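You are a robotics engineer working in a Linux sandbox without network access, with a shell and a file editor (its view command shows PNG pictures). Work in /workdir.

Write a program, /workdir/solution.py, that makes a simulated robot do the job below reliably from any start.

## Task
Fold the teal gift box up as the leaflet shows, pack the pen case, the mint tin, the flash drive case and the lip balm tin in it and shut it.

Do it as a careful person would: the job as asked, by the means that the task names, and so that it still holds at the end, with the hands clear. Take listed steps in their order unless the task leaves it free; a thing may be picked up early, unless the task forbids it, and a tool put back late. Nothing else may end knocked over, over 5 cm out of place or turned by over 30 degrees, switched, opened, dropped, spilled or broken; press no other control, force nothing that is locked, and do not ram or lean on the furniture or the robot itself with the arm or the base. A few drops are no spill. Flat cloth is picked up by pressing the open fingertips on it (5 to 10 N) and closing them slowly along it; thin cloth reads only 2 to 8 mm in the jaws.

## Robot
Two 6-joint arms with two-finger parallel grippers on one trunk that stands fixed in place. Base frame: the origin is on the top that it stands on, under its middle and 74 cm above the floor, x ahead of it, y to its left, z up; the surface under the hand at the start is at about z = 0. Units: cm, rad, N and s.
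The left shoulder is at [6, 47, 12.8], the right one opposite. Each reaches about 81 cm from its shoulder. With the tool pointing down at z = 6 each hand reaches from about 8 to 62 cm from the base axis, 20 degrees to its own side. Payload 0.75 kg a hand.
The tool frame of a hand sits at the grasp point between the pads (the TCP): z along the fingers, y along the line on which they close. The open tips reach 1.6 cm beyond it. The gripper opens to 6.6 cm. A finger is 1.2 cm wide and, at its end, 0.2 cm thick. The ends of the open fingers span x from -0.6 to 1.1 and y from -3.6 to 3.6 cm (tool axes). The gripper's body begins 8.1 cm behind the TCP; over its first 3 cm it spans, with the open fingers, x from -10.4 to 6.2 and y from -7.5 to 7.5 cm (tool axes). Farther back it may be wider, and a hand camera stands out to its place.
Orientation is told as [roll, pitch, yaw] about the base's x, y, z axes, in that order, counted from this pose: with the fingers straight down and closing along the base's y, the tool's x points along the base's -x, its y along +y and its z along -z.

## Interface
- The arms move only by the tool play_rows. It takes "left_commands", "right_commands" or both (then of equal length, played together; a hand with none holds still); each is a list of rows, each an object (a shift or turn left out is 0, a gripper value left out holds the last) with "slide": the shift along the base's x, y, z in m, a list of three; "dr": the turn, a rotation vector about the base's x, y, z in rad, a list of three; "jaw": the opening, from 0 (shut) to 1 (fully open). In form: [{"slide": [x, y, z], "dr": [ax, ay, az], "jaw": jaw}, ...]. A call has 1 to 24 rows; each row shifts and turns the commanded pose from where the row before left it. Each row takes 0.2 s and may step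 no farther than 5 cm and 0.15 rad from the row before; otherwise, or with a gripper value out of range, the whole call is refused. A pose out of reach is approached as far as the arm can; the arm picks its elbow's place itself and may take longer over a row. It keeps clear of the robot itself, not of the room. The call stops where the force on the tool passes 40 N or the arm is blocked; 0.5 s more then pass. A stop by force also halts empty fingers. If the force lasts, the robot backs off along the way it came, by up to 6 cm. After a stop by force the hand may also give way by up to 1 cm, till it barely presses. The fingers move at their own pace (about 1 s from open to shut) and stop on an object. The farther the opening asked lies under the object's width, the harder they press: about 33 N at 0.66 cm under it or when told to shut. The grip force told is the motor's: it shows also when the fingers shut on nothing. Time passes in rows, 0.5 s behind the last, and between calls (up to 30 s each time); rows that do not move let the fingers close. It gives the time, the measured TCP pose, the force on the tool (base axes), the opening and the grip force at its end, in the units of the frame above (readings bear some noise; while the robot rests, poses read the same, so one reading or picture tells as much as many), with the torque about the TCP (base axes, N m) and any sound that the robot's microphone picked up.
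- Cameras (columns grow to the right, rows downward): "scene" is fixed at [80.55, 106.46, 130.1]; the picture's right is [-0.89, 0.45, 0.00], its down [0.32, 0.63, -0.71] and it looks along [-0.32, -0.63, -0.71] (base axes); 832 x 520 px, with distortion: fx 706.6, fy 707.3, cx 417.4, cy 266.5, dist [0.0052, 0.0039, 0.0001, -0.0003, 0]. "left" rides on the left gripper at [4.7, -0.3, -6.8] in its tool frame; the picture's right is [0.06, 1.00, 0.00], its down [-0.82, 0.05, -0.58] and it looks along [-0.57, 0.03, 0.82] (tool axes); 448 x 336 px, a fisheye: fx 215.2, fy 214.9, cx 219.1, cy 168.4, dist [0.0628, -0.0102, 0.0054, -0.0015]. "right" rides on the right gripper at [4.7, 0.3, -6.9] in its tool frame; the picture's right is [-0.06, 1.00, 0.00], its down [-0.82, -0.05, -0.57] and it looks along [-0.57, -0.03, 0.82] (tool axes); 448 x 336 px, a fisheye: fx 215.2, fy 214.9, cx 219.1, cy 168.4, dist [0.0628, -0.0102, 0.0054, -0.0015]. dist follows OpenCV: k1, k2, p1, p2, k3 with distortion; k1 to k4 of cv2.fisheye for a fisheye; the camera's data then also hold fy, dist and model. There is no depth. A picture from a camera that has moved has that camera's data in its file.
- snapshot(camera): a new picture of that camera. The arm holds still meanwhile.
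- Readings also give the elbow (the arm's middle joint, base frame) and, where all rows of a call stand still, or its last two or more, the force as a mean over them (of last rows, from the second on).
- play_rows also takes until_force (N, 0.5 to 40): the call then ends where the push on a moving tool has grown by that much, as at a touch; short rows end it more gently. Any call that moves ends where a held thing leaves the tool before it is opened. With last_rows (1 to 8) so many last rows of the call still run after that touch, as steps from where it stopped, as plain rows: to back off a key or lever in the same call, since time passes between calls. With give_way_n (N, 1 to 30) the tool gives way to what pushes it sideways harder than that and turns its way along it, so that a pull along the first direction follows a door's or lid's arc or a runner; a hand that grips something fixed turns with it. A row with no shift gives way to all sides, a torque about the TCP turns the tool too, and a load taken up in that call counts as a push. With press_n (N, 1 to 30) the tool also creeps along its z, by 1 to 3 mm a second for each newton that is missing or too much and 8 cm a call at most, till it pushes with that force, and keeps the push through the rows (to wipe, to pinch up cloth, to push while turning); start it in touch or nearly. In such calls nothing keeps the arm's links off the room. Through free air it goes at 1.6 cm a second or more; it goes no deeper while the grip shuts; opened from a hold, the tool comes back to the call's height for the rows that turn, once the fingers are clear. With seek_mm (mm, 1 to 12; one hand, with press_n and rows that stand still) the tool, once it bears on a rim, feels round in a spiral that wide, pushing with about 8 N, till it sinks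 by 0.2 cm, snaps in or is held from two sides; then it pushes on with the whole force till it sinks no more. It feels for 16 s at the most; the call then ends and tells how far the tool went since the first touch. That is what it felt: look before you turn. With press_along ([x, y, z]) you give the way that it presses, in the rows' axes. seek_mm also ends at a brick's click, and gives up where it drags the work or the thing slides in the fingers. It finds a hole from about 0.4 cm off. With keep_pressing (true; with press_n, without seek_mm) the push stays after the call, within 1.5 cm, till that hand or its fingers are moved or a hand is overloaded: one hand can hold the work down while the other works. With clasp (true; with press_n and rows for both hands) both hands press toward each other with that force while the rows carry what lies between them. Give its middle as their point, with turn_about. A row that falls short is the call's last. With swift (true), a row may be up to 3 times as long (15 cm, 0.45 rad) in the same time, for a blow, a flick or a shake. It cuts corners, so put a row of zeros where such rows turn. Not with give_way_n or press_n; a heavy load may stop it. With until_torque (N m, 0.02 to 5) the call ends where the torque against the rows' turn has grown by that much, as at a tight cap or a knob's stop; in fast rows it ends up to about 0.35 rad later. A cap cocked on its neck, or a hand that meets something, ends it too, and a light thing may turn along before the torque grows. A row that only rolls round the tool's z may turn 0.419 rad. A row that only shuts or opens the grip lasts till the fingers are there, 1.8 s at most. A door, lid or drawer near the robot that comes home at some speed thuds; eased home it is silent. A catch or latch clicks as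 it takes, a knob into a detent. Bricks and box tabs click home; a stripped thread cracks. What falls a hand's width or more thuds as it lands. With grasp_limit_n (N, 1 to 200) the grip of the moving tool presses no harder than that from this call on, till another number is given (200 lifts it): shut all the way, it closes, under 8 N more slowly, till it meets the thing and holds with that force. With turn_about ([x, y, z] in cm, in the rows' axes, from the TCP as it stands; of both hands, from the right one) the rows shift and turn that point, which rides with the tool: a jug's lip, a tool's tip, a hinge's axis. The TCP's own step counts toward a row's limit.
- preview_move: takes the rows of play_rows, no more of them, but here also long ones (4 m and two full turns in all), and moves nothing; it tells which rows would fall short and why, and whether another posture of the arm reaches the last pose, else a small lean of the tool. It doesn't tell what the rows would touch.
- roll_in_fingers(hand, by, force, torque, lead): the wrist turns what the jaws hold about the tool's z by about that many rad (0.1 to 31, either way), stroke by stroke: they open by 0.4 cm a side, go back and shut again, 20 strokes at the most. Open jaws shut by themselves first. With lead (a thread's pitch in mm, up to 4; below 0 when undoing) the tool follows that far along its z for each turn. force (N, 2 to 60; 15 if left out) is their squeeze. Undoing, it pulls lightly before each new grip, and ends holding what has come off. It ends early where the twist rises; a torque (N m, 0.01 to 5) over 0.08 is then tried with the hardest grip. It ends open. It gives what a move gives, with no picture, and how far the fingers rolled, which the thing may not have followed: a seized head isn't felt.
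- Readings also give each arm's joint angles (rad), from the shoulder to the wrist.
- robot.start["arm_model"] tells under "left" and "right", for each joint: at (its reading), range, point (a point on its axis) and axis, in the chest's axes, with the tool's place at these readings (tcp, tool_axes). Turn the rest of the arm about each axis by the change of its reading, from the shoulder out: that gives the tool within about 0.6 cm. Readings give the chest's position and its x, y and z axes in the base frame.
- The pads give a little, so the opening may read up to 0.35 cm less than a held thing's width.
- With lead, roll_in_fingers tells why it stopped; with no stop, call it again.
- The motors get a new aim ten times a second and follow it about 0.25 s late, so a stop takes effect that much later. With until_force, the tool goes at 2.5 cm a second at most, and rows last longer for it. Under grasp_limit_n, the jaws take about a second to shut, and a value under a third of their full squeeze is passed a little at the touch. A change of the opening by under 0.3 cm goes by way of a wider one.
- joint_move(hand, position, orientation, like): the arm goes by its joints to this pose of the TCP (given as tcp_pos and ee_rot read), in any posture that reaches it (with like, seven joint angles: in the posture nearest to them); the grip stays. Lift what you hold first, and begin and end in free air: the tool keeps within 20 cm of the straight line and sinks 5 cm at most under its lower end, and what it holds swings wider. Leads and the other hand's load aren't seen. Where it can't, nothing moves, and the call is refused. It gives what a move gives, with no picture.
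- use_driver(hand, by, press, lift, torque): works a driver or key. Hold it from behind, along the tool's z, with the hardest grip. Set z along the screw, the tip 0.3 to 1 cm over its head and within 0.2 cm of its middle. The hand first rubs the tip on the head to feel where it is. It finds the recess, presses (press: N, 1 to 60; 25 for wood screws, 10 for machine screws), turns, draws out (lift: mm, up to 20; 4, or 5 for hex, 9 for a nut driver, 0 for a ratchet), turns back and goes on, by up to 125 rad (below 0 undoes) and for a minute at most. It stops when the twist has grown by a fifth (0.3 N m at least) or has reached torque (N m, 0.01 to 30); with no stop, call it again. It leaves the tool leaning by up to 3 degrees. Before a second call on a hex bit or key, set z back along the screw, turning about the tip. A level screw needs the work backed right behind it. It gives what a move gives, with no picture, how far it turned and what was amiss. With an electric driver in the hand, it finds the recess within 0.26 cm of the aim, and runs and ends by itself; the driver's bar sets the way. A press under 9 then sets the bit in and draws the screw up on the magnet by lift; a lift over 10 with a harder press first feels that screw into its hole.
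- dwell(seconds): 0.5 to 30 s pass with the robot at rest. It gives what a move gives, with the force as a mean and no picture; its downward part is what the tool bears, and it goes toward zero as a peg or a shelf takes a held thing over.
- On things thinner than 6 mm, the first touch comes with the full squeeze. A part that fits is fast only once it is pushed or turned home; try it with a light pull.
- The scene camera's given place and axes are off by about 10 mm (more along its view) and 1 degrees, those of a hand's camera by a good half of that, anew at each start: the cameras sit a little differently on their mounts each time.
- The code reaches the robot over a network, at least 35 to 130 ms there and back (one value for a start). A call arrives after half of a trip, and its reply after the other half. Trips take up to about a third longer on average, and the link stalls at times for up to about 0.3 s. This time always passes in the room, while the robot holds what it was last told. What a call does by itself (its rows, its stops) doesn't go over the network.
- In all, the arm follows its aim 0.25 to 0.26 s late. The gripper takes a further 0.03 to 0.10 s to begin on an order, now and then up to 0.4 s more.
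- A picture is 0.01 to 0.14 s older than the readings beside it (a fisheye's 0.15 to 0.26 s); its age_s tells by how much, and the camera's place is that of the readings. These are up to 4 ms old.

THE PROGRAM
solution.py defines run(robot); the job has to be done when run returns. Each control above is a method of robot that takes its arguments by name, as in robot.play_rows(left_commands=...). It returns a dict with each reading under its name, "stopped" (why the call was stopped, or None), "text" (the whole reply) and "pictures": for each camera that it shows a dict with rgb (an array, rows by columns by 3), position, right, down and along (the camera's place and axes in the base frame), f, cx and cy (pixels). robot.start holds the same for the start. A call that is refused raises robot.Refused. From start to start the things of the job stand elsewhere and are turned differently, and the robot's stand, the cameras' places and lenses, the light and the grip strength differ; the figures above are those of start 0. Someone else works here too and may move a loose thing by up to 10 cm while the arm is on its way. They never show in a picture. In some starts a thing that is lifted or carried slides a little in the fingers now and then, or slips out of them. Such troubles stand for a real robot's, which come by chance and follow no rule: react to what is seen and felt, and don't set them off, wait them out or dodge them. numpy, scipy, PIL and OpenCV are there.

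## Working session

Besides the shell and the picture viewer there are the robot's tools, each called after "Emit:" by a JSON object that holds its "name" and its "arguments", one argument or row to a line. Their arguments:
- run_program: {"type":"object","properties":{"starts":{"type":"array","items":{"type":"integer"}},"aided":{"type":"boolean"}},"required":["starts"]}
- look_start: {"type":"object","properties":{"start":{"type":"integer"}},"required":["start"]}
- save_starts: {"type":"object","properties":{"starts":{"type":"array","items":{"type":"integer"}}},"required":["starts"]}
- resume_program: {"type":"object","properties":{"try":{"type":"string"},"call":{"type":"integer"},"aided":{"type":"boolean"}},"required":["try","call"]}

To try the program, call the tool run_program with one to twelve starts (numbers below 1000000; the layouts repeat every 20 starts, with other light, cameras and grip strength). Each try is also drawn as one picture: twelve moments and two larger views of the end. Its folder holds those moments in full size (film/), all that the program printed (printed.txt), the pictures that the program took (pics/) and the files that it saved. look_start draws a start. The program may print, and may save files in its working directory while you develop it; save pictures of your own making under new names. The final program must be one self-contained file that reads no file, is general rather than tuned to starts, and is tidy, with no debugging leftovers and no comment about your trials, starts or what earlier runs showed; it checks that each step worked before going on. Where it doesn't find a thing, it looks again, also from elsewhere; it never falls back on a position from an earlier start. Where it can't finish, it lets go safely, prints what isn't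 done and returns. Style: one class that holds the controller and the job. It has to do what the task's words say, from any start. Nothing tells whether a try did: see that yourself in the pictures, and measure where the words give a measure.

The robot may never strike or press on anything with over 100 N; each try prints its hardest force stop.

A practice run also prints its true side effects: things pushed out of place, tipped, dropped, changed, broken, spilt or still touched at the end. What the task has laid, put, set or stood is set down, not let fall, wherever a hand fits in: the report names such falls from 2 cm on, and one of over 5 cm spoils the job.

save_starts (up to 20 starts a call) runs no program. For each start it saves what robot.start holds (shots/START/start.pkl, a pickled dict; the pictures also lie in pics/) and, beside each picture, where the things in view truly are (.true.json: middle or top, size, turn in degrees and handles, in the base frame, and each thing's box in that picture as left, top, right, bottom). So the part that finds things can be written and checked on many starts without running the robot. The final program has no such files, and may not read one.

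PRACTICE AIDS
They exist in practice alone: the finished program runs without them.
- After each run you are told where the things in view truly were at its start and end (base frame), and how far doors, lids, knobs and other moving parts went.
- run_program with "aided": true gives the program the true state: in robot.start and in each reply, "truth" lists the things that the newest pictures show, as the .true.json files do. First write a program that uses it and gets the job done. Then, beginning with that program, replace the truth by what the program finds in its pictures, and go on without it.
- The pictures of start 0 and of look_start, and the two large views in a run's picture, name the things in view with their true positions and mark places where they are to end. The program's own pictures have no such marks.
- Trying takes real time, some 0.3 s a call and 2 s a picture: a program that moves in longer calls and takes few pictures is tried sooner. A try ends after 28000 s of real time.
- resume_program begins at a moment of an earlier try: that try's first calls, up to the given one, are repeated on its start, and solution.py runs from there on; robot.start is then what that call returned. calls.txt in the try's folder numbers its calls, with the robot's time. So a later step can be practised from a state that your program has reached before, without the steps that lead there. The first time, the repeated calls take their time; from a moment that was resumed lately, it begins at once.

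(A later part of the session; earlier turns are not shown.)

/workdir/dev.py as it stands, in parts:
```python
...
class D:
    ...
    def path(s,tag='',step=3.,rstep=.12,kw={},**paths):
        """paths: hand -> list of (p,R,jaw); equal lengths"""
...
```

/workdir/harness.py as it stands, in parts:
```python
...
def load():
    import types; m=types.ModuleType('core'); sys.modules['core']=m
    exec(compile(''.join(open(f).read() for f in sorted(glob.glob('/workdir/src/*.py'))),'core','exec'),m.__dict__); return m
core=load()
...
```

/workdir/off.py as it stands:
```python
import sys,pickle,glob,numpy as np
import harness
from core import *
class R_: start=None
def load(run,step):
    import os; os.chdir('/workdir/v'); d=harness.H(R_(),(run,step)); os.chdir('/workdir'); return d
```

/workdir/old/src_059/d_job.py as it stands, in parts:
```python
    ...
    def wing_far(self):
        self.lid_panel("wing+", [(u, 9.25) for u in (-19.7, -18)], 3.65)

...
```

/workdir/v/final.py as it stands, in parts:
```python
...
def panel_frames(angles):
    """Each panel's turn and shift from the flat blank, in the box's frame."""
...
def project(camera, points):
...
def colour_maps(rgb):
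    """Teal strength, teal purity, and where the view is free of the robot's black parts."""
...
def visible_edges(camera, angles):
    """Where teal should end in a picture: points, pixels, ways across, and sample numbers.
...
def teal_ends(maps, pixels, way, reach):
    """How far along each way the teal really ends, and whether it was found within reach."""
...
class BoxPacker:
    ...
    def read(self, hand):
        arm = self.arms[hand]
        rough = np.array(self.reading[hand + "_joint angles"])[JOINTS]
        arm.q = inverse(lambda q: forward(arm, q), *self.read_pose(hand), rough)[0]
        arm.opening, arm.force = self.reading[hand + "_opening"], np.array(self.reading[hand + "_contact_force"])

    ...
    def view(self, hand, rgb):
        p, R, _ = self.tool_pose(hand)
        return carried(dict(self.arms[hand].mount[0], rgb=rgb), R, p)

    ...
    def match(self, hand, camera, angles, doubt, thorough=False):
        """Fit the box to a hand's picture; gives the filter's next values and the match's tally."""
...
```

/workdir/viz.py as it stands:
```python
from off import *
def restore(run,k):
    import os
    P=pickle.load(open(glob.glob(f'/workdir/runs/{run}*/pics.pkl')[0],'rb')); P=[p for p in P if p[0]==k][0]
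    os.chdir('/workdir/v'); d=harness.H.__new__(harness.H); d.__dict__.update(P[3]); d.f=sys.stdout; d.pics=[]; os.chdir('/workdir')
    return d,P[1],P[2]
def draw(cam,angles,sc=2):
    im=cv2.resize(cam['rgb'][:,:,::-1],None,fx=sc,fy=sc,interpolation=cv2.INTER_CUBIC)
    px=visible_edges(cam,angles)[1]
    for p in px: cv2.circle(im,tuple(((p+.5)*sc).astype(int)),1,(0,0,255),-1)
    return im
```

```bash
cd /workdir; ./Q 4; for d in $(ls -d runs/* | tail -4); do echo "## $d"; grep -E "^[0-9]+ press |^[0-9]+ (slide|let_go) .*box" $d/log.txt | cut -c1-110; done
```

```text
## runs/077_start23: find_blank@0/0 sides@15/16 ears_far@84/173 ears_near@165/328 front@230/459 roll@295/588 wing_near@439/830 wing_far@510/948 flap@627/1142 raise_lid@698/1259 bring@723/1306 pen@741/1335 mint@776/1378 flash@813/1426 lip@848/1471 shut@887/1528 end@947/1639 
372 TROUBLE the tabs did not click home
435   TXT ['heard: click, click']
649 look r BAD 29/32 d [-1.28  0.27 -0.  ] flap=26~3(26) 
649 look r BAD 27/30 d [-0.22  3.15 -0.  ] flap=26~3(26) 
649 TROUBLE the right hand's camera does not show the box as expected
948 final {'fe-': 90, 's-': 90, 'inner': 102, 'top': 77, 'front': 90, 'be-': 89, 'w-': 100, 'back': 87, 's+': 89, 'be+': 90, 'fe+': 90, 'w+': 96, 'lid': 92, 'flap': 88}
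## runs/077_start28: find_blank@0/0 sides@15/17 ears_far@70/148 ears_near@151/300 front@216/430 roll@282/559 wing_near@344/665 wing_far@395/752 flap@481/895 raise_lid@527/984 bring@552/1029 pen@570/1058 mint@633/1142 flash@671/1194 lip@707/1244 shut@741/1285 end@909/1587 
341   TXT ['heard: click, click']
584   TXT ['stopped in row 4 (left hand): the force on the tool passed its limit at 46 N (the readings are from after the stop); the commanded pose is now the measured one']
584 TROUBLE a move ended early (stopped in row 4 (left hand): the force on the tool passed its limit at 46 N (the readings are from after the stop); the commanded pose is now the measured on
795 TROUBLE the lid did not stay shut
829 look l BAD 60/152 d [-1.09 -0.74  0.04] lid=68~3(95) ['s+', 'base', 'back']
829 look l BAD 59/159 d [-1.34 -1.49  0.05] lid=63~3(95) ['s+', 'base', 's-', 'back']
829 TROUBLE the left hand's camera does not show the box as expected
863 look l BAD 69/146 d [-0.58 -0.29 -0.02] lid=71~3(95) ['base', 'back']
863 look l BAD 64/147 d [-1.35 -1.38 -0.02] lid=69~3(95) ['s+', 'base', 'back']
863 TROUBLE the left hand's camera does not show the box as expected
897 look l BAD 67/144 d [-0.88 -0.7  -0.02] lid=71~3(95) ['s+', 'base', 'back']
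897 look l BAD 62/156 d [-1.14 -1.44 -0.02] lid=67~3(95) ['s+', 'base', 'back']
897 TROUBLE the left hand's camera does not show the box as expected
910 final {'fe+': 90, 's+': 90, 'front': 90, 'top': 78, 'inner': 102, 'be+': 90, 'back': 88, 'fe-': 90, 's-': 90, 'be-': 89, 'w-': 96, 'lid': 95, 'w+': 99, 'flap': 83}
## runs/077_start31: find_blank@0/0 sides@15/17 ears_far@84/173 ears_near@164/326 front@229/455 roll@310/617 wing_near@381/739 wing_far@505/935 flap@614/1112 raise_lid@683/1230 bring@708/1277 pen@726/1307 mint@759/1346 flash@800/1398 lip@836/1443 shut@871/1482 end@930/1594 
377   TXT ['heard: click, click']
435   TXT ['stopped in row 3 (right hand): the force on the tool passed its limit at 40 N (the readings are from after the stop); the commanded pose is now the measured one']
435 TROUBLE a move ended early (stopped in row 3 (right hand): the force on the tool passed its limit at 40 N (the readings are from after the stop); the commanded pose is now the measured o
437   TXT ["right hand out of reach, approached as far as the arm can: row 1 (row 1: the arm can't take that pose from this posture; short by 0.0 cm and 0.052 rad)"]
653 look r BAD 29/31 d [-1.09  0.22  0.01] flap=23~4(27) 
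653 look r BAD 27/36 d [-0.48  5.08 -0.01] flap=26~3(27) 
653 TROUBLE the right hand's camera does not show the box as expected
931 final {'front': 90, 'top': 80, 's+': 90, 'back': 88, 'fe+': 90, 'inner': 98, 's-': 91, 'be+': 89, 'fe-': 90, 'be-': 90, 'w-': 96, 'lid': 95, 'w+': 96, 'flap': 84}
## runs/077_start36: find_blank@0/0 sides@15/18 ears_far@82/173 ears_near@162/326 front@227/459 roll@307/624 wing_near@377/746 wing_far@474/902 end@571/1035 
373   TXT ['heard: click, click']
404   TXT ['stopped in row 10 (right hand): the force on the tool passed its limit at 40 N (the readings are from after the stop); the commanded pose is now the measured one']
404 TROUBLE a move ended early (stopped in row 10 (right hand): the force on the tool passed its limit at 40 N (the readings are from after the stop); the commanded pose is now the measured 
480 look r BAD 79/134 d [-0.29 -0.13  0.09]  ['w+', 's+']
480 look r BAD 77/134 d [0.1  0.07 0.1 ]  ['w+', 's+']
480 TROUBLE the right hand's camera does not show the box as expected
502 look r BAD 66/120 d [-0.16 -0.12  0.05] w+=-7~8(0) ['be+', 'w+', 's+']
502 look r BAD 66/120 d [0.25 0.07 0.05] w+=-7~8(0) ['be+', 'w+', 's+']
502 TROUBLE the right hand's camera does not show the box as expected
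537 look r BAD 76/129 d [0.05 0.72 0.02] w+=-10~8(2) ['w+', 's+']
537 look r BAD 9/99 d [ 2.17 -0.12  0.01]  ['be+', 'inner', 'base', 'back', 'be-', 'top', 'front', 's-', 's+']
537 TROUBLE the right hand's camera does not show the box as expected
559 look r BAD 64/126 d [ 0.36 -0.08  0.07] w+=-2~6(2) ['base', 's+']
559 look r BAD 65/126 d [ 0.36 -0.58  0.08] w+=-2~6(2) ['base', 's+']
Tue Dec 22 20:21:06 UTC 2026
## runs/077_start23
135 let_go  box[24.4, -11.4, 0.2, 88.0, 0]
275 let_go  box[23.7, -15.9, 0.2, 87.0, 0]
355 press 10 [-2. -1. -8.] [-0.2  0.  -0. ] [ 3.  1. 13.] 0.01 
357 press 20 [-4. -2.  1.] [-0.3  0.  -0.2] [ 6. -2. 20.] 0.01 
359 press 27 [ 1. -1.  6.] [-0.3  0.  -0.2] [10. -6. 27.] 0.01 
361 press 32 [-0. -0.  6.] [-0.3  0.  -0.2] [ 6. -4. 28.] 0.01 
363 press 36 [-1. -1.  9.] [-0.3  0.1 -0.3] [ 5.  1. 30.] 0.01 
365 press 39 [-2. -2. 10.] [-0.4  0.1 -0.3] [10. -5. 35.] 0.01 
367 press 42 [-4. -2.  8.] [-0.4  0.1 -0.3] [ 8. -3. 35.] 0.01 
369 press 45 [-1. -2. 10.] [-0.4  0.1 -0.3] [ 8. -3. 34.] 0.01 
430 press 10 [ 1.  0. -3.] [-0.3  0.1  0. ] [-0. -2.  1.] 0.01 
432 press 20 [-3. -3.  3.] [-0.4  0.1 -0.2] [ 2. -1. 11.] 0.01 
434 press 27 [1. 2. 4.] [-0.5  0.2 -0.3] [ 2. -2. 13.] 0.01 
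436 press 32 [ 2. -0.  5.] [-0.6  0.2 -0.3] [ 6. -7. 23.] 0.01 
## runs/077_start28
43 let_go  box[20.0, -11.0, 0.2, 89.0, 0]
261 let_go  box[24.1, -15.6, 0.2, 89.0, 0]
339 press 10 [-2. -1. -6.] [-0.2 -0.  -0.1] [ 4. -5. 14.] 0.01 
341 press 20 [-6. -4.  1.] [-0.3  0.  -0.3] [ 6. -3. 21.] 0.01 
567 let_go  box[29.2, -7.7, 0.2, 90.0, 0]
## runs/077_start31
290 let_go  box[31.3, -15.9, 0.2, 89.0, 0]
369 press 10 [ 1.  0. -8.] [-0.1  0.   0. ] [ 2.  1. 13.] 0.0 
372 press 20 [2. 0. 3.] [-0.4  0.1 -0.1] [ 9. -6. 14.] 0.0 
374 press 27 [0. 0. 5.] [-0.4  0.1 -0.1] [ 7. -6. 18.] 0.0 
376 press 32 [0. 1. 4.] [-0.4  0.2 -0.1] [ 8. -6. 21.] 0.0 
378 press 36 [-0.  1.  2.] [-0.6  0.2 -0.3] [ 12. -10.  24.] 0.0 
723 let_go  back=40 box[29.5, -7.3, 0.2, 90.0, 0]
## runs/077_start36
223 let_go  box[27.1, -10.5, 0.2, 90.0, 0]
287 let_go r e[-0.  -0.   0.4] F[-1  0 -3] box[28.1, -16.2, 0.2, 88.0, 0]
366 press 10 [ 1.  0. -1.] [ 0.  0. -0.] [ 4. -2. 13.] 0.0 
368 press 20 [-6. -3.  2.] [-0.1  0.1 -0.1] [ 2.  4. 19.] 0.0 
370 press 27 [3. 2. 3.] [-0.1  0.1 -0.2] [ 5. -3. 24.] 0.0 
372 press 32 [-0.  0.  4.] [-0.1  0.1 -0.2] [ 8. -5. 28.] 0.0 
374 press 36 [-1.  1.  1.] [-0.3  0.1 -0.4] [ 7. -3. 27.] 0.0 
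436 let_go  box[29.4, -16.2, 0.2, 89.0, 0]
453 let_go  w-=69 box[29.5, -15.6, 0.2, 88.0, 0]
```

```bash
cd /workdir; echo "--36"; awk '$1>=377 && $1<=405' runs/077_start36/log.txt | cut -c1-160; echo "--31"; awk '$1>=395 && $1<=437' runs/077_start31/log.txt | cut -c1-160; echo "--28"; awk '$1>=570 && $1<=586' runs/077_start28/log.txt | cut -c1-160; awk '$1>=780 && $1<=830' runs/077_start28/log.txt | grep -E "look|TROUB" | cut -c1-160; cat v/ov2.py
```

```text
--36
377 roll r e[0.5 0.  0.5] F[ 0  0 -4] top=84
377 ===== wing_near 746.6
380 choose 0.48 ((-18, -9.25), 180, 12)
382 fold_up r e[0.3 0.2 0.6] F[1 0 3] 
384 look r  74/78 d [-0.81  1.05 -0.01]  
390 feel r e[0.2 0.  0.2] F[ 0  0 15] 
390 touch right -0.04 [ 0.5 -0.1 14.9]
391 fold_up  box[29.4, -16.3, 0.2, 91.0, 0]
391 P [ 0.3 -0.1  0.1] [-1. -7.  1.] 4.32 
393 fold_up r e[ 0.3 -0.1 -0.1] F[ 3  4 16] 
394 G [ 0.2 -0.1 -0.1] [ 1.  3. 14.] 4.22 
395 fold_up r e[ 0.2  0.4 -0.2] F[ -3 -13  22] w-=50 box[29.6, -16.1, 0.2, 90.0, 0]
395 R [ 0.2  0.4 -0.2] [ -4. -13.  22.] 3.82 
396 wait 
397 fold_up r e[ 0.4 -0.   0.2] F[2 6 0] w-=26
400 look r  68/77 d [ 0.08 -1.09 -0.02] w-=25~2(26) 
402 fold_up  w-=32 box[30.1, -14.8, 0.2, 87.0, 0]
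404   TXT ['stopped in row 10 (right hand): the force on the tool passed its limit at 40 N (the readings are from after the stop); the commanded pose is now the
404 TROUBLE a move ended early (stopped in row 10 (right hand): the force on the tool passed its limit at 40 N (the readings are from after the stop); the comma
--31
396 fold_up r e[-0.  -0.1 -0. ] F[ 4  4 15] 
397 G [-0.1 -0.1 -0. ] [ 2.  5. 13.] 3.87 box[33.7, -15.9, 0.2, 90.0, 0]
398 fold_up r e[-0.   0.8 -0.8] F[-1 -6  1] box[33.7, -15.7, 0.2, 90.0, 0]
398 R [-0.   0.8 -0.8] [-1. -6.  1.] 0.0 
402 look r  165/176 d [ 0.27 -0.77 -0.05]  
408 feel r e[0.  0.1 0.2] F[ 1 -3 16] 
408 touch right -0.04 [ 0.8 -3.4 16.5]
409 fold_up  box[33.8, -15.5, 0.2, 89.0, 0]
409 P [0.1 0.2 0.2] [-1. -3. -1.] 4.35 
412 G [ 0. -0. -0.] [ 3.  6. 13.] 3.95 
413 fold_up r e[-0.   0.9 -0.8] F[-1 -4  0] w-=6 box[33.8, -15.3, 0.2, 89.0, 0]
413 R [-0.   0.9 -0.8] [-1. -4.  0.] 0.07 
417 look r  161/172 d [ 0.23 -0.97 -0.08] w-=4~4(6) 
423 touch right -0.08 [ 0.6 -1.7 11.5]
424 fold_up  box[34.0, -15.0, 0.2, 88.0, 0]
424 P [0.1 0.2 0.2] [-2. -5. -1.] 4.31 
427 G [-0.  -0.1 -0. ] [ 0.  5. 13.] 4.07 
428 fold_up r e[ 0.1  0.5 -0. ] F[  0 -12  23] s+=90 w-=55 box[34.0, -14.8, 0.2, 87.0, 0]
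428 R [ 0.1  0.5 -0. ] [  0. -12.  23.] 3.75 
429 wait 
430 fold_up  w-=30 box[34.0, -14.6, 0.2, 87.0, 0]
433 look r  195/208 d [-0.02 -1.3  -0.03] w-=27~2(30) 
435   TXT ['stopped in row 3 (right hand): the force on the tool passed its limit at 40 N (the readings are from after the stop); the commanded pose is now the 
435 TROUBLE a move ended early (stopped in row 3 (right hand): the force on the tool passed its limit at 40 N (the readings are from after the stop); the comman
437   TXT ["right hand out of reach, approached as far as the arm can: row 1 (row 1: the arm can't take that pose from this posture; short by 0.0 cm and 0.052 r
--28
570 look r  94/97 d [0.01 0.14 0.03]  
570 ===== pen 1058.8
575 see pen  0.27 [-10.8  37.7 -62.6] err [-4.4 -1.9 17.6] off 
578 see pen  0.71 [ -6.   39.5 -81.3] err [ 0.4 -0.1 -1.1] off 
579 choose 1.0 (np.float64(8.700000000000003), 24, -90)
582 see pen  0.67 [ -6.1  39.6 -81.2] err [ 0.4 -0.  -1. ] off 
584   TXT ['stopped in row 4 (left hand): the force on the tool passed its limit at 46 N (the readings are from after the stop); the commanded pose is now the m
584 TROUBLE a move ended early (stopped in row 4 (left hand): the force on the tool passed its limit at 46 N (the readings are from after the stop); the command
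585 attempt l e[0.2 0.  0.4] F[ 0  0 -4]  
793 look r  325/345 d [ 2.15 -0.16  0.01] back=101~2(87) lid=79~2(93) 
795 look l  354/366 d [ 0.01  0.15 -0.01]  
795 TROUBLE the lid did not stay shut
809 look r  332/342 d [ 1.88  0.01 -0.01] back=101~2(87) lid=79~2(93) 
811 look l  360/375 d [0.03 0.1  0.02]  
815 look l  296/349 d [ 0.03 -0.09 -0.01]  
829 look l BAD 60/152 d [-1.09 -0.74  0.04] lid=68~3(95) ['s+', 'base', 'back']
829 look l BAD 59/159 d [-1.34 -1.49  0.05] lid=63~3(95) ['s+', 'base', 's-', 'back']
829 TROUBLE the left hand's camera does not show the box as expected
import sys; sys.path.insert(0,'/workdir')
from viz import *
def paint(d,cam):
    B,o=d.box_frame(); ring=np.array([4.4*heading(a)+z*Z for a in range(0,360,20) for z in (0,5)])
    rgb=cam['rgb'].copy(); cv2.fillConvexPoly(rgb,cv2.convexHull(project(cam,(ring-o)@B).astype(np.int32)),0); return dict(cam,rgb=rgb)
ims=[]
for a in sys.argv[1:]:
    run,k=a.split(':'); k=int(k)
    d,h,cam=restore(run,k); cam=paint(d,cam)
    f=d.match(h,cam,d.angles,d.doubt,True); d.state=f.state; c2=d.view(h,cam['rgb'])
    sc=1.7
    im=cv2.resize(cam['rgb'][:,:,::-1],None,fx=sc,fy=sc,interpolation=cv2.INTER_CUBIC)
    maps=colour_maps(cam['rgb'])
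    pts,px,way,idx,_=visible_edges(c2,f.angles); off,found=teal_ends(maps,px,way,2.5)
    iv=(sample(maps[2], px + 2 * way) > 0.9) & (sample(maps[2], px - 2 * way) > 0.9)
    for p,o,g,w,v in zip(px,off,found,way,iv):
        cv2.circle(im,tuple(((p+.5)*sc).astype(int)),1,(0,255,0) if g and abs(o)<1.2 else (0,255,255) if g else (0,0,255) if v else (255,0,0),-1)
    cv2.putText(im,f'{k} {f.tally[0]}/{f.tally[1]}',(5,18),0,.6,(0,255,255),2); ims.append(im)
while len(ims)%2: ims.append(ims[0]*0)
cv2.imwrite('v/m.png',np.vstack([np.hstack(ims[i:i+2]) for i in range(0,len(ims),2)]))
```

```bash
cd /workdir; cat > v/tab.py <<'E'
import re,glob,sys,numpy as np
sys.path.insert(0,'/workdir')
from harness import core
for d in sorted(glob.glob('/workdir/runs/0*')):
    if int(d[14:17])<int(sys.argv[1]): continue
    try: L=open(d+'/log.txt').read().split('\n')
    except Exception: continue
    a=dict.fromkeys(core.NAMES,0.); o=[]
    for l in L:
        if ' look ' in l: continue
        for k,v in re.findall(r' (front|top|inner)=(-?\d+)',l): a[k]=float(v)
        if 'click, click' in l and o: o.append('CLICK')
        m=re.match(r'\d+ press (\d+)',l)
        if m:
            R,t=core.panel_frames(a)['inner']; p=R@[17.25,0,.15]+t
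            if m[1]=='10': o.append('\n     ')
            o.append('%s:%d/%d u%.2f'%(re.findall(r'\[([^\]]*)\]',l)[-1].split()[-1][:-1],a['top'],a['inner'],p[0]))
    if o: print(d[14:],*o)
E
python3 v/tab.py 60; grep -E "^ *(403|404|405)\b" runs/077_start36/calls.txt | cut -c1-400; python3 v/ov2.py 077_start36:480 077_start36:502 077_start23:649 077_start28:793
```

```text
063_start2 
      8:57/121 u6.44 16:57/121 u6.44 22:57/121 u6.44 27:57/121 u6.44 30:57/121 u6.44
064_start10 
      14:56/121 u6.36 21:66/113 u6.47 CLICK 24:84/96 u6.50
065_start13 
      6:55/122 u6.36 14:60/119 u6.50 18:77/103 u6.52 CLICK 21:80/101 u6.59
065_start2 
      12:57/121 u6.44 15:69/111 u6.54 CLICK 26:82/98 u6.51
069_start11 
      13:56/121 u6.36 16:63/116 u6.49 CLICK 20:79/101 u6.51
069_start14 
      12:56/121 u6.36 21:67/113 u6.55 25:71/109 u6.54 CLICK 28:86/95 u6.58
069_start20 
      13:56/121 u6.36 15:75/105 u6.52 CLICK 19:80/101 u6.59
069_start4 
      12:56/121 u6.36 14:62/112 u6.08 20:68/112 u6.55 22:70/110 u6.54 26:71/109 u6.54 CLICK 28:82/98 u6.51
069_start8 
      13:59/120 u6.51 19:69/111 u6.54 CLICK 20:79/100 u6.43
076_start11 
      11:58/120 u6.43 13:67/112 u6.47 CLICK 17:80/101 u6.59
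076_start14 
      13:60/120 u6.59 13:61/118 u6.50 20:66/114 u6.56 24:68/112 u6.55 26:70/110 u6.54 
      5:60/120 u6.59 14:64/115 u6.48 20:67/113 u6.55 24:68/112 u6.55 
      13:67/113 u6.55 20:77/104 u6.60 CLICK 24:82/98 u6.51
076_start16 
      12:57/121 u6.44 18:65/114 u6.48 28:70/110 u6.54 32:72/108 u6.53 CLICK
076_start8 
      13:58/120 u6.43 13:63/116 u6.49 CLICK 20:79/101 u6.51
077_start23 
      13:58/120 u6.43 20:69/106 u6.13 27:69/106 u6.13 28:69/106 u6.13 30:69/106 u6.13 35:69/107 u6.21 35:69/107 u6.21 34:69/107 u6.21 
      1:54/122 u6.29 11:64/115 u6.48 13:75/105 u6.52 CLICK 23:80/101 u6.59
077_start28 
      14:61/119 u6.58 CLICK 21:79/101 u6.51
077_start31 
      13:58/121 u6.52 14:68/110 u6.38 18:68/110 u6.38 21:68/110 u6.38 CLICK 24:83/98 u6.59
077_start36 
      13:58/120 u6.43 19:66/114 u6.56 24:70/110 u6.54 28:72/108 u6.53 CLICK 27:86/94 u6.50
403 798.5 s play_rows
404 801.0 s play_rows
405 802.1 s play_rows
```

View /workdir/v/m.png

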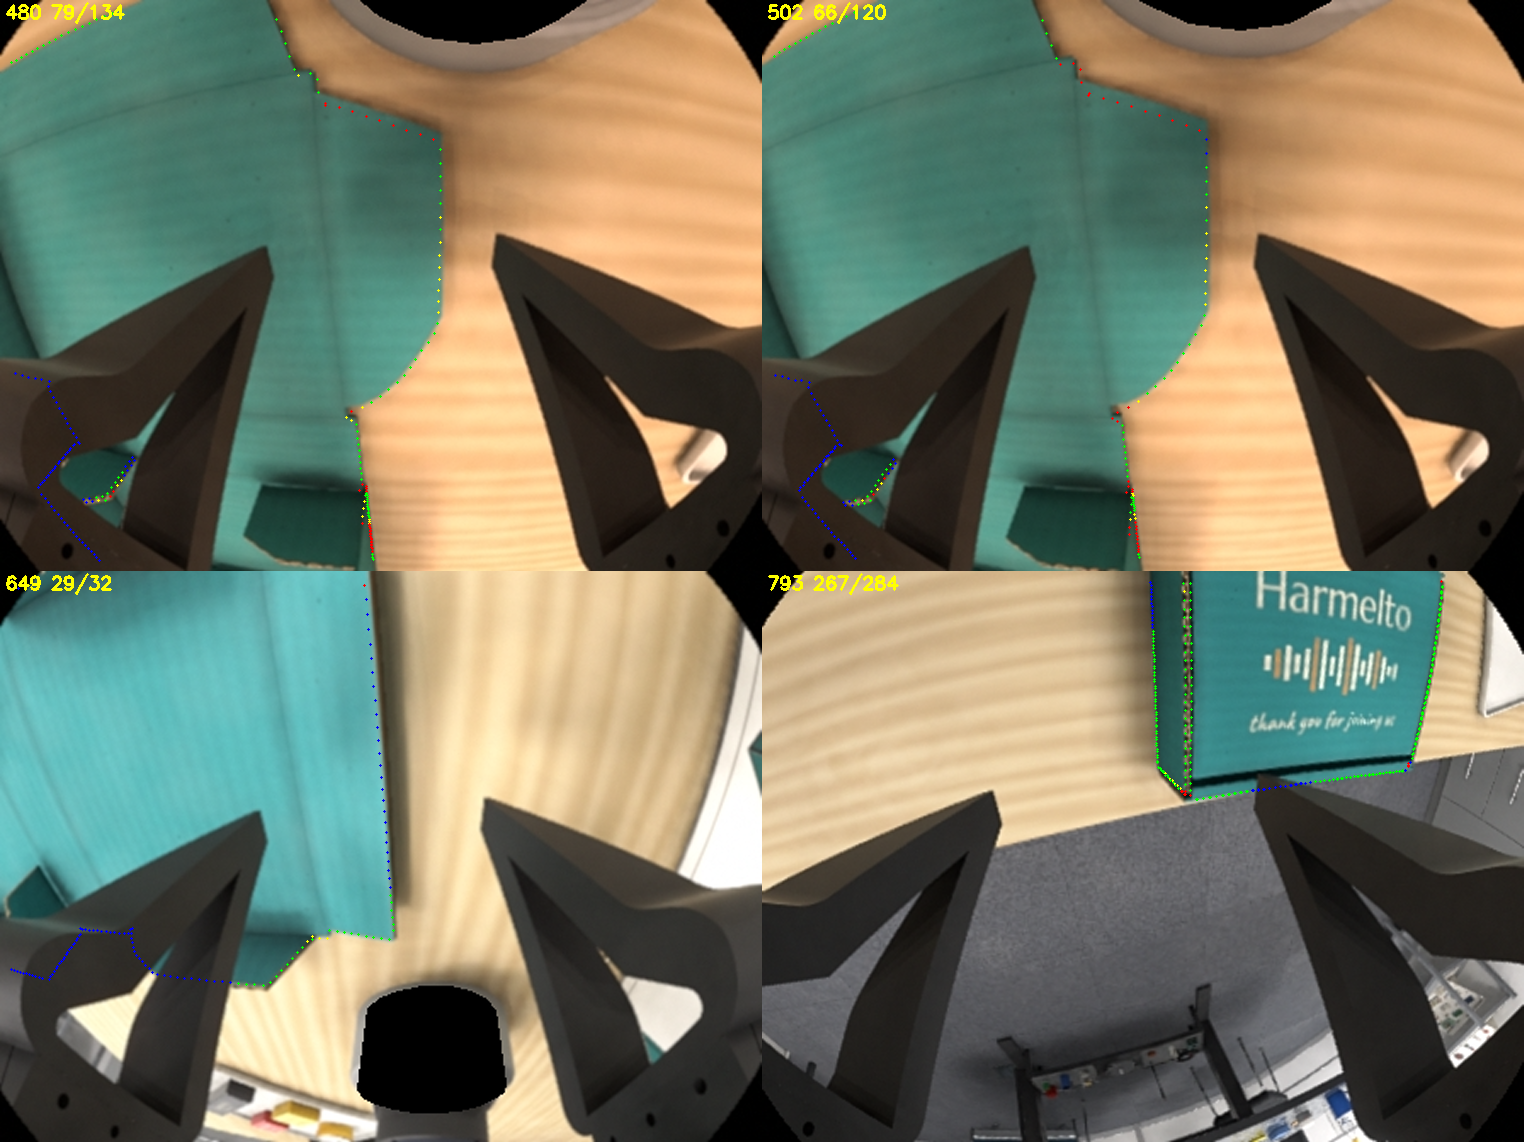

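```bash
cd /workdir; cat viz.py | head -30; awk '$1>=345 && $1<=360' runs/077_start23/log.txt | cut -c1-170; ls runs/077_start36 | grep -v "^p[0-9]"; ls runs/077_start36/film
```

```text
from off import *
def restore(run,k):
    import os
    P=pickle.load(open(glob.glob(f'/workdir/runs/{run}*/pics.pkl')[0],'rb')); P=[p for p in P if p[0]==k][0]
    os.chdir('/workdir/v'); d=harness.H.__new__(harness.H); d.__dict__.update(P[3]); d.f=sys.stdout; d.pics=[]; os.chdir('/workdir')
    return d,P[1],P[2]
def draw(cam,angles,sc=2):
    im=cv2.resize(cam['rgb'][:,:,::-1],None,fx=sc,fy=sc,interpolation=cv2.INTER_CUBIC)
    px=visible_edges(cam,angles)[1]
    for p in px: cv2.circle(im,tuple(((p+.5)*sc).astype(int)),1,(0,0,255),-1)
    return im
346 roll  inner=122 top=57
346 pinched [ 0. -0. -0.] [-0.  2.  2.] 0.84 
347 roll l e[ 0.2 -0.6  1.5] F[ 0  0 -4] inner=121 top=58
348 choose 0.6 (90, 40, 0, np.float64(0.0))
349 press_tabs l e[ 0.3 -0.3  1.1] F[ 1 -2  2] 
351 look l  224/239 d [ 0.45 -0.33 -0.03]  
353 press_tabs  top=55 box[29.2, -16.1, 0.2, 89.0, 0]
354 roll   box[29.3, -16.2, 0.2, 90.0, 0]
355 wait inner=120 top=58 box[29.4, -16.2, 0.2, 91.0, 1]
355 press 10 [-2. -1. -8.] [-0.2  0.  -0. ] [ 3.  1. 13.] 0.01 
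356 roll l e[-0.2  0.  -0.1] F[ 8 -6 17] r e[0.3 0.1 0.4] F[-6 -3 -1] inner=117 top=62 box[29.4, -16.2, 0.2, 91.0, 0]
357 wait inner=106 top=69 box[29.6, -16.4, 0.2, 92.0, 0]
357 press 20 [-4. -2.  1.] [-0.3  0.  -0.2] [ 6. -2. 20.] 0.01 
358 roll l e[-0.3  0.  -0.2] F[ 9 -7 28] r e[0.4 0.2 0.5] F[1 0 5] 
359 wait 
359 press 27 [ 1. -1.  6.] [-0.3  0.  -0.2] [10. -6. 27.] 0.01 
360 roll l e[-0.3  0.  -0.2] F[ 8 -8 31] r e[0.4 0.2 0.6] F[0 0 7] 
calls.txt
film
film.png
log.txt
pics
pics.pkl
printed.txt
solution.py
states.pkl
00_0s.png
01_28s.png
02_82s.png
03_140s.png
04_215s.png
05_301s.png
06_423s.png
07_585s.png
08_767s.png
09_905s.png
10_1002s.png
11_1036s.png
```

```bash
cd /workdir; python3 - <<'E'
import cv2,numpy as np
ims=[cv2.imread('runs/077_start36/p400r.png'),cv2.imread('runs/077_start31/p433r.png'),cv2.imread('runs/077_start28/p582l.png')]
cv2.imwrite('v/m.png',cv2.resize(np.hstack(ims),None,fx=1.2,fy=1.2))
E
grep -h "choose" runs/077_start31/log.txt | awk '$1>380 && $1<470'; grep -hE "crease" runs/07[67]*/log.txt | awk '{print}' | grep -E "w[-+]=" | cut -c1-120
```

```text
384 choose 1.0 ((-19.7, -9.25), 0, 0)
459 choose 0.7 (0, np.float64(-15.0))
```

View /workdir/v/m.png

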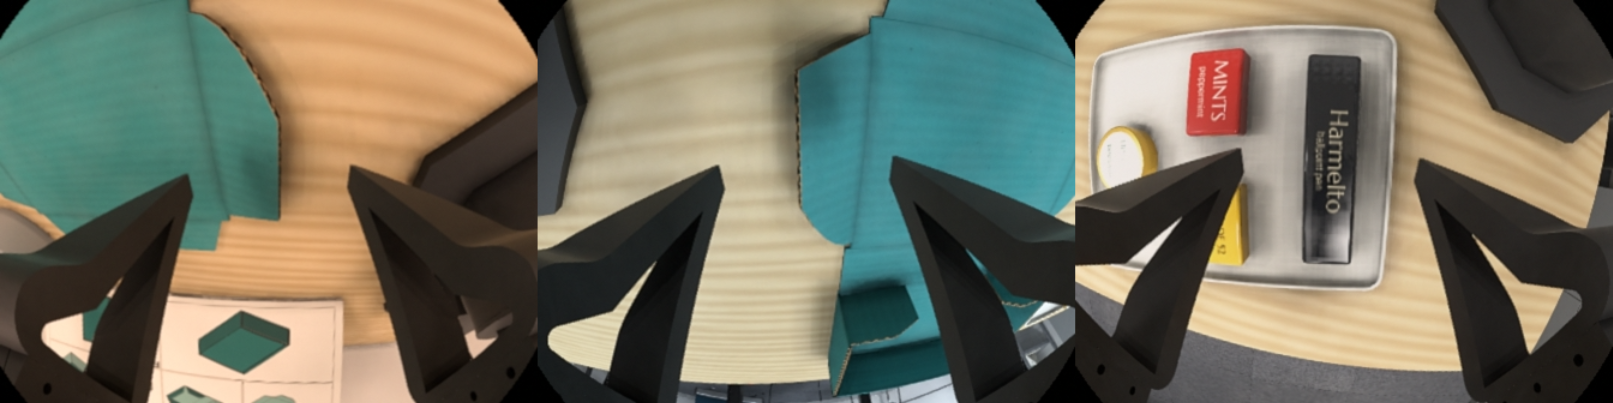

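```bash
cd /workdir; for d in runs/076* runs/077*; do echo "## $d"; awk '/===== wing_near/{p=1} /===== raise_lid/{p=0} p' $d/log.txt | grep -B5 -E "^[0-9]+ crease|stopped in row.*limit" | grep -E "fold_up|crease|limit" | sed -E 's/box\[[^]]*\]//; s/fold_up//; s/r e\[/[/; s/  +/ /g' | cut -c1-60 | paste -sd'|' | sed 's/\(crease[^|]*\)|/\1\n/g'; done; grep -h " grip " runs/07[67]*/log.txt runs/069*/log.txt | cut -c1-70
```

```text
## runs/076_start11
469 w-=48 |474 w-=80 |476 w-=128 w+=1 |476 crease [ 0.2 0.2 -0.3] [-1. -7. 1.] 0.21 
## runs/076_start14
620 w-=32|625 [0.5 0.5 0.3] F[ 1 -2 7] w-=78 |626 [0.3 0.4 0. ] F[2 6 2] w-=80 |627 w-=130 |627 crease [ 0.1 0.2 -0. ] [-1. -6. 8.] 0.2 
702 w+=32|707 [0.1 0.6 0.6] F[ 2 13 7] w+=83 |708 |709 [0. 0.2 0. ] F[-3 -3 12] w+=131 |709 crease [0. 0.2 0. ] [-3. -3. 12.] 0.19 
752 flap=27|757 [0.3 0.1 0.6] F[ 1 -2 15] flap=78 |758 flap=80 |759 flap=110|759 crease [ 0.1 -0. 0. ] [-3. -7. 8.] 0.18 
## runs/076_start16
391 w-=25|396 [0.2 0.4 0.6] F[ 4 -2 12] w-=66 |397 w-=79 |398 w-=130 |398 crease [ 0.2 0.1 -0. ] [-1. -8. 6.] 0.19 
## runs/076_start8
373 w-=27 |378 [0.1 0. 0.4] F[ 1 -9 14] w-=58 |379 w-=60|380 [0.1 0.5 0.2] F[ 0 0 12] w-=129 |380 crease [0.1 0.5 0.2] [ 0. -0. 12.] 0.21 
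## runs/077_start23
458 w-=23 |463 w-=50 |464 w-=51|465 [0.3 0.7 0.4] F[-1 1 14] w-=129 |465 crease [0.3 0.7 0.4] [-1. 1. 14.] 0.18 
552 |554 [-0. -0.4 -0.4] F[-1 -2 0] |554 crease [-0. -0.4 -0.4] [-1. -2. 0.] 0.0 
594 w+=39|599 w+=80|601 w+=130|601 crease [-0. 0. 0.] [-0. -0. 11.] 0.19 
692 [-0.4 0.2 0.5] F[-5 3 11] flap=59 |693 flap=61 |694 [0.3 0.2 0.3] F[ 2 -8 14] flap=108 |694 crease [0.3 0.2 0.3] [ 2. -8. 14.] 0.23 
## runs/077_start28
367 [ 0.1 -0.1 0.1] F[ 1 -9 14] w-=48 |368 [ 0.1 -0.1 0. ] F[ 0 -5 13] |369 w-=50|370 [0.1 0.6 0.5] F[ 0 3 20] w-=129 |370 crease [0.1 0.6 0.5] [ 0. 3. 20.] 0.21 
430 w+=31 |435 [0.1 0.1 0.5] F[0 7 9] w+=80 |436 |437 w+=130|437 crease [-0.1 -0.1 0. ] [-0. -2. 12.] 0.2 
516 flap=28|521 [0.1 0.1 0.5] F[-1 3 11] flap=79 |522 flap=80|523 flap=109 |523 crease [ 0. -0.1 0. ] [-2. -4. 10.] 0.17 
## runs/077_start31
428 [ 0.1 0.5 -0. ] F[ 0 -12 23] s+=90 w-=55 |430 w-=30 |435 TXT ['stopped in row 3 (right hand): the force on the to|435 TROUBLE a move ended early (stopped in row 3 (right hand|479 w-=81 |480 w-=82 |481 w-=131 |481 crease [ 0. -0. 0.] [ 1. -7. 12.] 0.14 
582 w+=26|587 [-0. 0. 0.7] F[ 1 2 12] w+=78 |588 w+=80|589 [-0.1 -0.2 0. ] F[-1 -2 14] w+=131 |589 crease [-0.1 -0.2 0. ] [-1. -2. 14.] 0.19 
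677 [0.1 0.2 0.7] F[ 0 -3 1] be-=86 flap=79 |678 flap=80 |679 flap=109|679 crease [0. 0. 0.] [-3. -3. 7.] 0.19 
## runs/077_start36
397 [ 0.4 -0. 0.2] F[2 6 0] w-=26|402 w-=32 |404 TXT ['stopped in row 10 (right hand): the force on the t|404 TROUBLE a move ended early (stopped in row 10 (right han|447 [-0. -0. 0.1] F[ 0 -8 15] w-=46 |448 w-=49|449 [0. 0.7 0.6] F[ 1 4 21] w-=129 |449 crease [0. 0.7 0.6] [ 1. 4. 21.] 0.2 
866 grip 0.78 0.58 [-0.   0.2 -0.1] [-0. -1.  0.] 3.03 
902 grip 0.71 0.61 [-0.1  0.  -0. ] [ 2. -1.  0.] 5.5 
938 grip 0.72 0.61 [-0.  0. -0.] [ 1. -2. -1.] 5.27 
974 grip 0.78 0.58 [-0.2  0.2 -0.1] [ 0. -1.  0.] 4.84 
757 grip 0.84 0.53 [-0.2 -0.1 -0.1] [ 0. -0. -0.] 3.08 
793 grip 0.78 0.6 [-0.1 -0.1 -0.1] [ 2. -1.  0.] 5.5 
831 grip 0.8 0.71 [-0.  -0.1  0.1] [ 1. -1. -1.] 5.33 
868 grip 0.93 0.63 [ 0.1  0.  -0. ] [ 0.  0. -0.] 4.83 
617 grip 1.31 0.72 [0.2 0.  0.1] [ 3. -1.  0.] 3.07 
650 grip 0.8 0.64 [ 0.1 -0.3 -0. ] [ 1.  1. -0.] 5.54 
688 grip 0.81 0.69 [0.1 0.1 0. ] [0. 0. 0.] 5.33 
723 grip 0.8 0.7 [0.1 0.1 0.1] [ 1. -1.  1.] 4.83 
742 grip 0.81 0.55 [-0.   0.1 -0.1] [-0. -1. -0.] 3.04 
781 grip 0.8 0.57 [-0.2 -0.  -0.1] [-1.  1. -1.] 5.48 
816 grip 0.82 0.63 [-0.1 -0.2 -0. ] [-1. -0.  0.] 5.27 
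852 grip 0.82 0.78 [ 0.  -0.1  0.1] [1. 0. 1.] 4.83 
591 grip 0.57 0.49 [-0.1  0.1 -0.2] [0. 1. 0.] 3.04 
630 grip 0.71 0.63 [-0.1  0.1 -0. ] [ 0. -1.  0.] 5.51 
668 grip 0.75 0.6 [-0.1  0.1 -0.1] [-0.  0.  0.] 5.29 
705 grip 0.72 0.55 [-0.1  0.1 -0.1] [ 0. -1. -0.] 4.86 
662 grip 0.73 0.5 [ 0.   0.2 -0.2] [ 1. -1. -1.] 3.07 
727 grip 0.77 0.67 [-0.2 -0.   0. ] [-1.  0. -0.] 5.51 
763 grip 0.77 0.65 [ 0.  -0.1  0. ] [ 1. -2. -0.] 5.29 
799 grip 0.8 0.8 [ 0.1 -0.1  0.1] [1. 0. 0.] 4.88 
```

```bash
cd /workdir; for d in runs/076* runs/077*; do echo "## $d"; awk '/===== sides/{p=1} /===== ears_far/{p=0} /===== front/{p=1} /===== roll/{p=0} p' $d/log.txt | grep -B4 -E "^[0-9]+ crease" | grep -E "fold_up|crease" | sed -E 's/box\[[^]]*\]//; s/fold_up//; s/r e\[/[/; s/  +/ /g; s/ ([fb]e[-+]=-?[0-9]+)//g' | cut -c1-50 | paste -sd'|' | sed 's/\(crease[^|]*\)|/\1\n/g' | sed -E 's/\[[-0-9. ]*\] F/F/g; s/crease \[[^]]*\]//' | cut -c1-150; done; cat > v/res.py <<'E'
import sys; sys.path.insert(0,'/workdir')
from viz import *
import collections
R=collections.defaultdict(list)
for run in ['077_start36','077_start23','076_start14','077_start31']:
    P=[p for p in pickle.load(open(f'/workdir/runs/{run}/pics.pkl','rb')) if len(p)==4]
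    for k,h,cam,st in P[::2]:
        d=harness.H.__new__(harness.H); d.__dict__.update(st); d.f=sys.stdout; d.pics=[]
        f=d.match(h,cam,d.angles,d.doubt)
        if f.tally[0]<60 or f.tally[0]<.55*f.tally[1]: continue
        d.state=f.state; c2=d.view(h,cam['rgb'])
        pts,px,way,idx,fr=visible_edges(c2,f.angles); off,found=teal_ends(colour_maps(cam['rgb']),px,way,7)
        Rm=np.array([fr[n][0] for n in NAMES])[EDGE_PANEL[idx]]; out=np.einsum('nij,nj->ni',Rm,EDGE_OUT[idx])
        g=((project(c2,pts+.1*out)-px)*way).sum(1)*10
        for i,o,ok,gg in zip(idx,off,found,g):
            if ok and gg>9: R[i].append(o/gg)
seg=collections.defaultdict(list)
for i,v in R.items():
    if len(v)>=3: seg[(NAMES[EDGE_PANEL[i]],tuple(EDGE_OUT[i][:2].round(2)))].append((i,np.median(v),len(v)))
for k,v in sorted(seg.items()):
    v.sort(); m=np.array([x[1] for x in v]); 
    if abs(m).max()>.09: print(k[0],[float(x) for x in k[1]],EDGE[v[0][0]][:2].round(1),EDGE[v[-1][0]][:2].round(1),m[::max(1,len(m)//7)].round(2),int(np.median([x[2] for x in v])))
E
python3 v/res.py
```

```text
## runs/076_start11
37 F[-3 -8 13] s-=45 |38 F[-4 -7 13] s-=48|40 F[-1 2 19] s-=130 |40  [-1. 2. 19.] 0.2 
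80 F[4 9 7] s+=81 |81 |82 s+=130|82  [ 0. -1. 10.] 0.19 
285 F[10 6 4] top=9 inner=72 |286 |287 top=6 inner=124 |287  [-3. -1. 12.] 0.2 
## runs/076_start14
36 F[-1 0 14] s-=72 |37 F[0 3 7] s-=77 |38 s-=130 |38  [-5. -6. 9.] 0.17 
79 F[ 4 11 5] s+=82 |80 s+=81 |81 s+=130|81  [3. 5. 4.] 0.18 
267 F[ 6 3 12] top=6 inner=62 |268 top=8 inner=68|269 top=6 inner=125 |269  [-1. 2. 10.] 0.21 
## runs/076_start16
37 F[-3 2 13] s-=72 |38 s-=75 |39 s-=130|39  [-4. -4. 12.] 0.18 
76 F[ 3 6 12] s+=80|77 s+=81|78 F[ 0 -3 12] s+=130 |78  [-0. -3. 12.] 0.19 
264 F[ 4 1 13] top=6 inner=70 |265 top=7 inner=72|266 F[-2 -2 15] top=5 inner=125 |266  [-2. -2. 15.] 0.16 
## runs/076_start8
31 s-=28|36 s-=78 |38 s-=130|38  [-3. -8. 8.] 0.2 
61 F[ 2 7 12] s+=71 |62 s+=77|63 s+=130 |63  [2. 2. 6.] 0.18 
248 F[ 3 0 13] inner=60 top=6 |249 inner=67 top=8|250 F[-4 1 13] inner=126 top=5|250  [-4. 1. 13.] 0.2 
## runs/077_start23
37 s-=47 |38 s-=49|39 F[-2 4 17] s-=129 |39  [-2. 4. 17.] 0.24 
78 F[2 6 4] s+=80 |79 |80 F[-1 -2 12] s+=130 |80  [-1. -2. 12.] 0.2 
269 F[10 4 11] inner=55 top=7 |270 inner=59 top=9|271 F[-3 1 12] inner=126 top=5 |271  [-3. 0. 12.] 0.21 
## runs/077_start28
37 s-=78 |38 s-=79|39 s-=130 |39  [-3. -8. 8.] 0.19 
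64 F[ 3 6 13] s+=72 |65 s+=78|66 s+=130 |66  [3. 3. 5.] 0.2 
255 F[ 5 4 11] top=7 inner=61 |256 top=8 inner=66|257 top=6 inner=124|257  [-2. 1. 11.] 0.19 
## runs/077_start31
37 F[-1 -1 22] s-=66 |38 F[3 2 9] s-=74 |39 s-=130|39  [-3. -3. 11.] 0.18 
78 F[4 8 7] s+=82 |79 |80 s+=130|80  [-1. -1. 11.] 0.16 
279 top=-0 inner=32 |284 top=9 inner=72 |286 top=7 inner=123 |286  [ 0. 2. 10.] 0.2 
## runs/077_start36
37 F[-1 0 12] s-=76 |38 s-=78 |39 s-=130|39  [-4. -5. 9.] 0.19 
76 F[3 8 9] s+=81 |77 |78 s+=130|78  [-1. -1. 10.] 0.16 
276 top=1 inner=36|281 top=8 inner=72 |283 top=7 inner=123 |283  [ 1. -2. 10.] 0.19 
back [-1.0, 0.0] [-11.9   9.4] [-11.9  -9.4] [0.13 0.14] 18
back ear+ [1.0, 0.0] [-7.  10.2] [-7.  11.8] [0.06 0.16 0.2  0.27 0.31] 7
back ear- [-1.0, 0.0] [-12.2 -10.2] [-12.2 -11.4] [-0.05  0.08  0.09  0.1 ] 5
back ear- [1.0, 0.0] [ -7.  -11.8] [ -7.  -10.2] [0.06 0.16 0.27 0.15 0.05] 7
base [1.0, 0.0] [ 7.2 -3.8] [ 6.2 -3.8] [-0.54  0.03  0.02  0.02  0.02  0.06  0.06  0.04] 3
flap [-1.0, 0.0] [-29.    3.6] [-29.   -5.3] [-0.09 -0.01 -0.01  0.01 -0.01 -0.    0.02  0.  ] 6
front [1.0, 0.0] [11.8 -9.4] [11.8  9.4] [-0.04  0.04  0.04  0.04  0.05  0.04  0.04  0.05  0.07] 5
front ear+ [-1.0, 0.0] [ 6.8 13.9] [ 6.8 13.5] [-0.22 -0.43] 3
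front ear- [-1.0, 0.0] [  6.8 -11.4] [  6.8 -13.5] [-0.14 -0.1  -0.1  -0.06 -0.04 -0.05] 3
front ear- [0.0, 1.0] [ 12.5 -10. ] [  7.1 -10. ] [-0.01  0.   -0.03 -0.02 -0.02 -0.03  0.   -0.18 -0.01 -0.01] 5
lid [0.0, -1.0] [-25.   -9.2] [-12.1  -9.2] [-0.18 -0.08  0.09 -0.11  0.03] 6
lid [0.0, 1.0] [-12.1   9.2] [-25.    9.2] [ 0.03 -0.15  0.19 -0.04 -0.05] 10
lid [1.0, 0.0] [-11.9  -6.6] [-11.9   1. ] [-0.1  -0.1  -0.07 -0.1  -0.11 -0.07 -0.09 -0.06 -0.08 -0.06] 3
side+ [-1.0, 0.0] [-7.  14.1] [-7.   9.9] [-0.38 -0.26 -0.59 -0.12] 4
side+ [0.0, 1.0] [ 6.6 14.4] [-6.7 14.4] [-0.03 -0.   -0.02 -0.01 -0.   -0.02 -0.03 -0.05 -0.05] 14
side+ [1.0, 0.0] [6.8 9.9] [ 6.8 14.1] [ 0.19 -0.03 -0.02 -0.01 -0.01 -0.01  0.01  0.01 -0.54 -0.24] 4
side- [-1.0, 0.0] [-7.  -9.9] [ -7.  -13.7] [ 0.01 -0.1 ] 17
side- [1.0, 0.0] [  6.8 -14.1] [ 6.8 -9.9] [ 0.37 -0.16 -0.07] 7
top [1.0, 0.0] [12.5 -9.1] [12.5  9.1] [-0.02  0.01  0.04  0.01  0.05  0.02  0.03  0.01 -0.  ] 3
wing+ [0.88, 0.47] [-12.4   9.5] [-12.7  10. ] [-0.15 -0.07] 18
wing- [0.88, -0.47] [-12.7 -10. ] [-12.4  -9.5] [-0.05 -0.14] 11
```

```bash
cd /workdir; cat > v/res2.py <<'E'
import sys; sys.path.insert(0,'/workdir')
from viz import *
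import collections
for run in ['077_start36','077_start23','076_start16','077_start31']:
    P=[p for p in pickle.load(open(f'/workdir/runs/{run}/pics.pkl','rb')) if len(p)==4]
    o=[]
    for k,h,cam,st in P:
        if not(365<k<620): continue
        d=harness.H.__new__(harness.H); d.__dict__.update(st); d.f=sys.stdout; d.pics=[]
        f=d.match(h,cam,d.angles,d.doubt)
        if f.tally[0]<50: continue
        d.state=f.state; c2=d.view(h,cam['rgb'])
        pts,px,way,idx,fr=visible_edges(c2,f.angles); off,found=teal_ends(colour_maps(cam['rgb']),px,way,9)
        Rm=np.array([fr[n][0] for n in NAMES])[EDGE_PANEL[idx]]; out=np.einsum('nij,nj->ni',Rm,EDGE_OUT[idx])
        g=((project(c2,pts+.1*out)-px)*way).sum(1)*10
        for w in('wing+','wing-'):
            m=(EDGE_PANEL[idx]==NAMES.index(w))&(EDGE_OUT[idx][:,0]<-.8)&found&(g>12)
            if m.sum()>4: o.append('%d%s:%.2f(%d)'%(k,w[-1],np.median(off[m]/g[m]),f.angles[w]))
    print(run,*o)
E
python3 v/res2.py; python3 - <<'E'
import cv2,numpy as np
a=cv2.imread('/workdir/runs/077_start36/p480r.png')[:130,120:330]
import glob,re
L=open('/workdir/runs/077_start28/log.txt').read(); k=int(re.search(r'===== wing_far.*?\n(?:.*\n)*?(\d+) look r',L)[1]); print(k)
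b=cv2.imread(f'/workdir/runs/077_start28/p{k:03d}r.png')[:130,120:330]
cv2.imwrite('/workdir/v/m.png',cv2.resize(np.hstack([a,b]),None,fx=3,fy=3,interpolation=cv2.INTER_CUBIC))
E
```

```text
077_start36 445-:0.03(30) 480+:0.21(0) 480+:0.21(0) 502+:0.23(-2) 502+:0.18(-2) 524+:0.26(-2) 537+:0.25(-7) 559+:0.24(-3) 559+:0.22(-2)
077_start23 534+:0.01(0) 549+:0.12(20) 560+:-0.19(18) 581+:0.15(15) 597+:0.06(37)
076_start16 380-:0.00(0) 394-:-0.03(23)
077_start31 387-:-0.02(0) 402-:-0.02(0) 417-:-0.01(3) 477-:0.07(32) 511+:0.01(0) 526+:-0.02(0) 540+:-0.01(0) 554+:-0.01(0) 569+:-0.02(0) 585+:-0.02(24)
402
```

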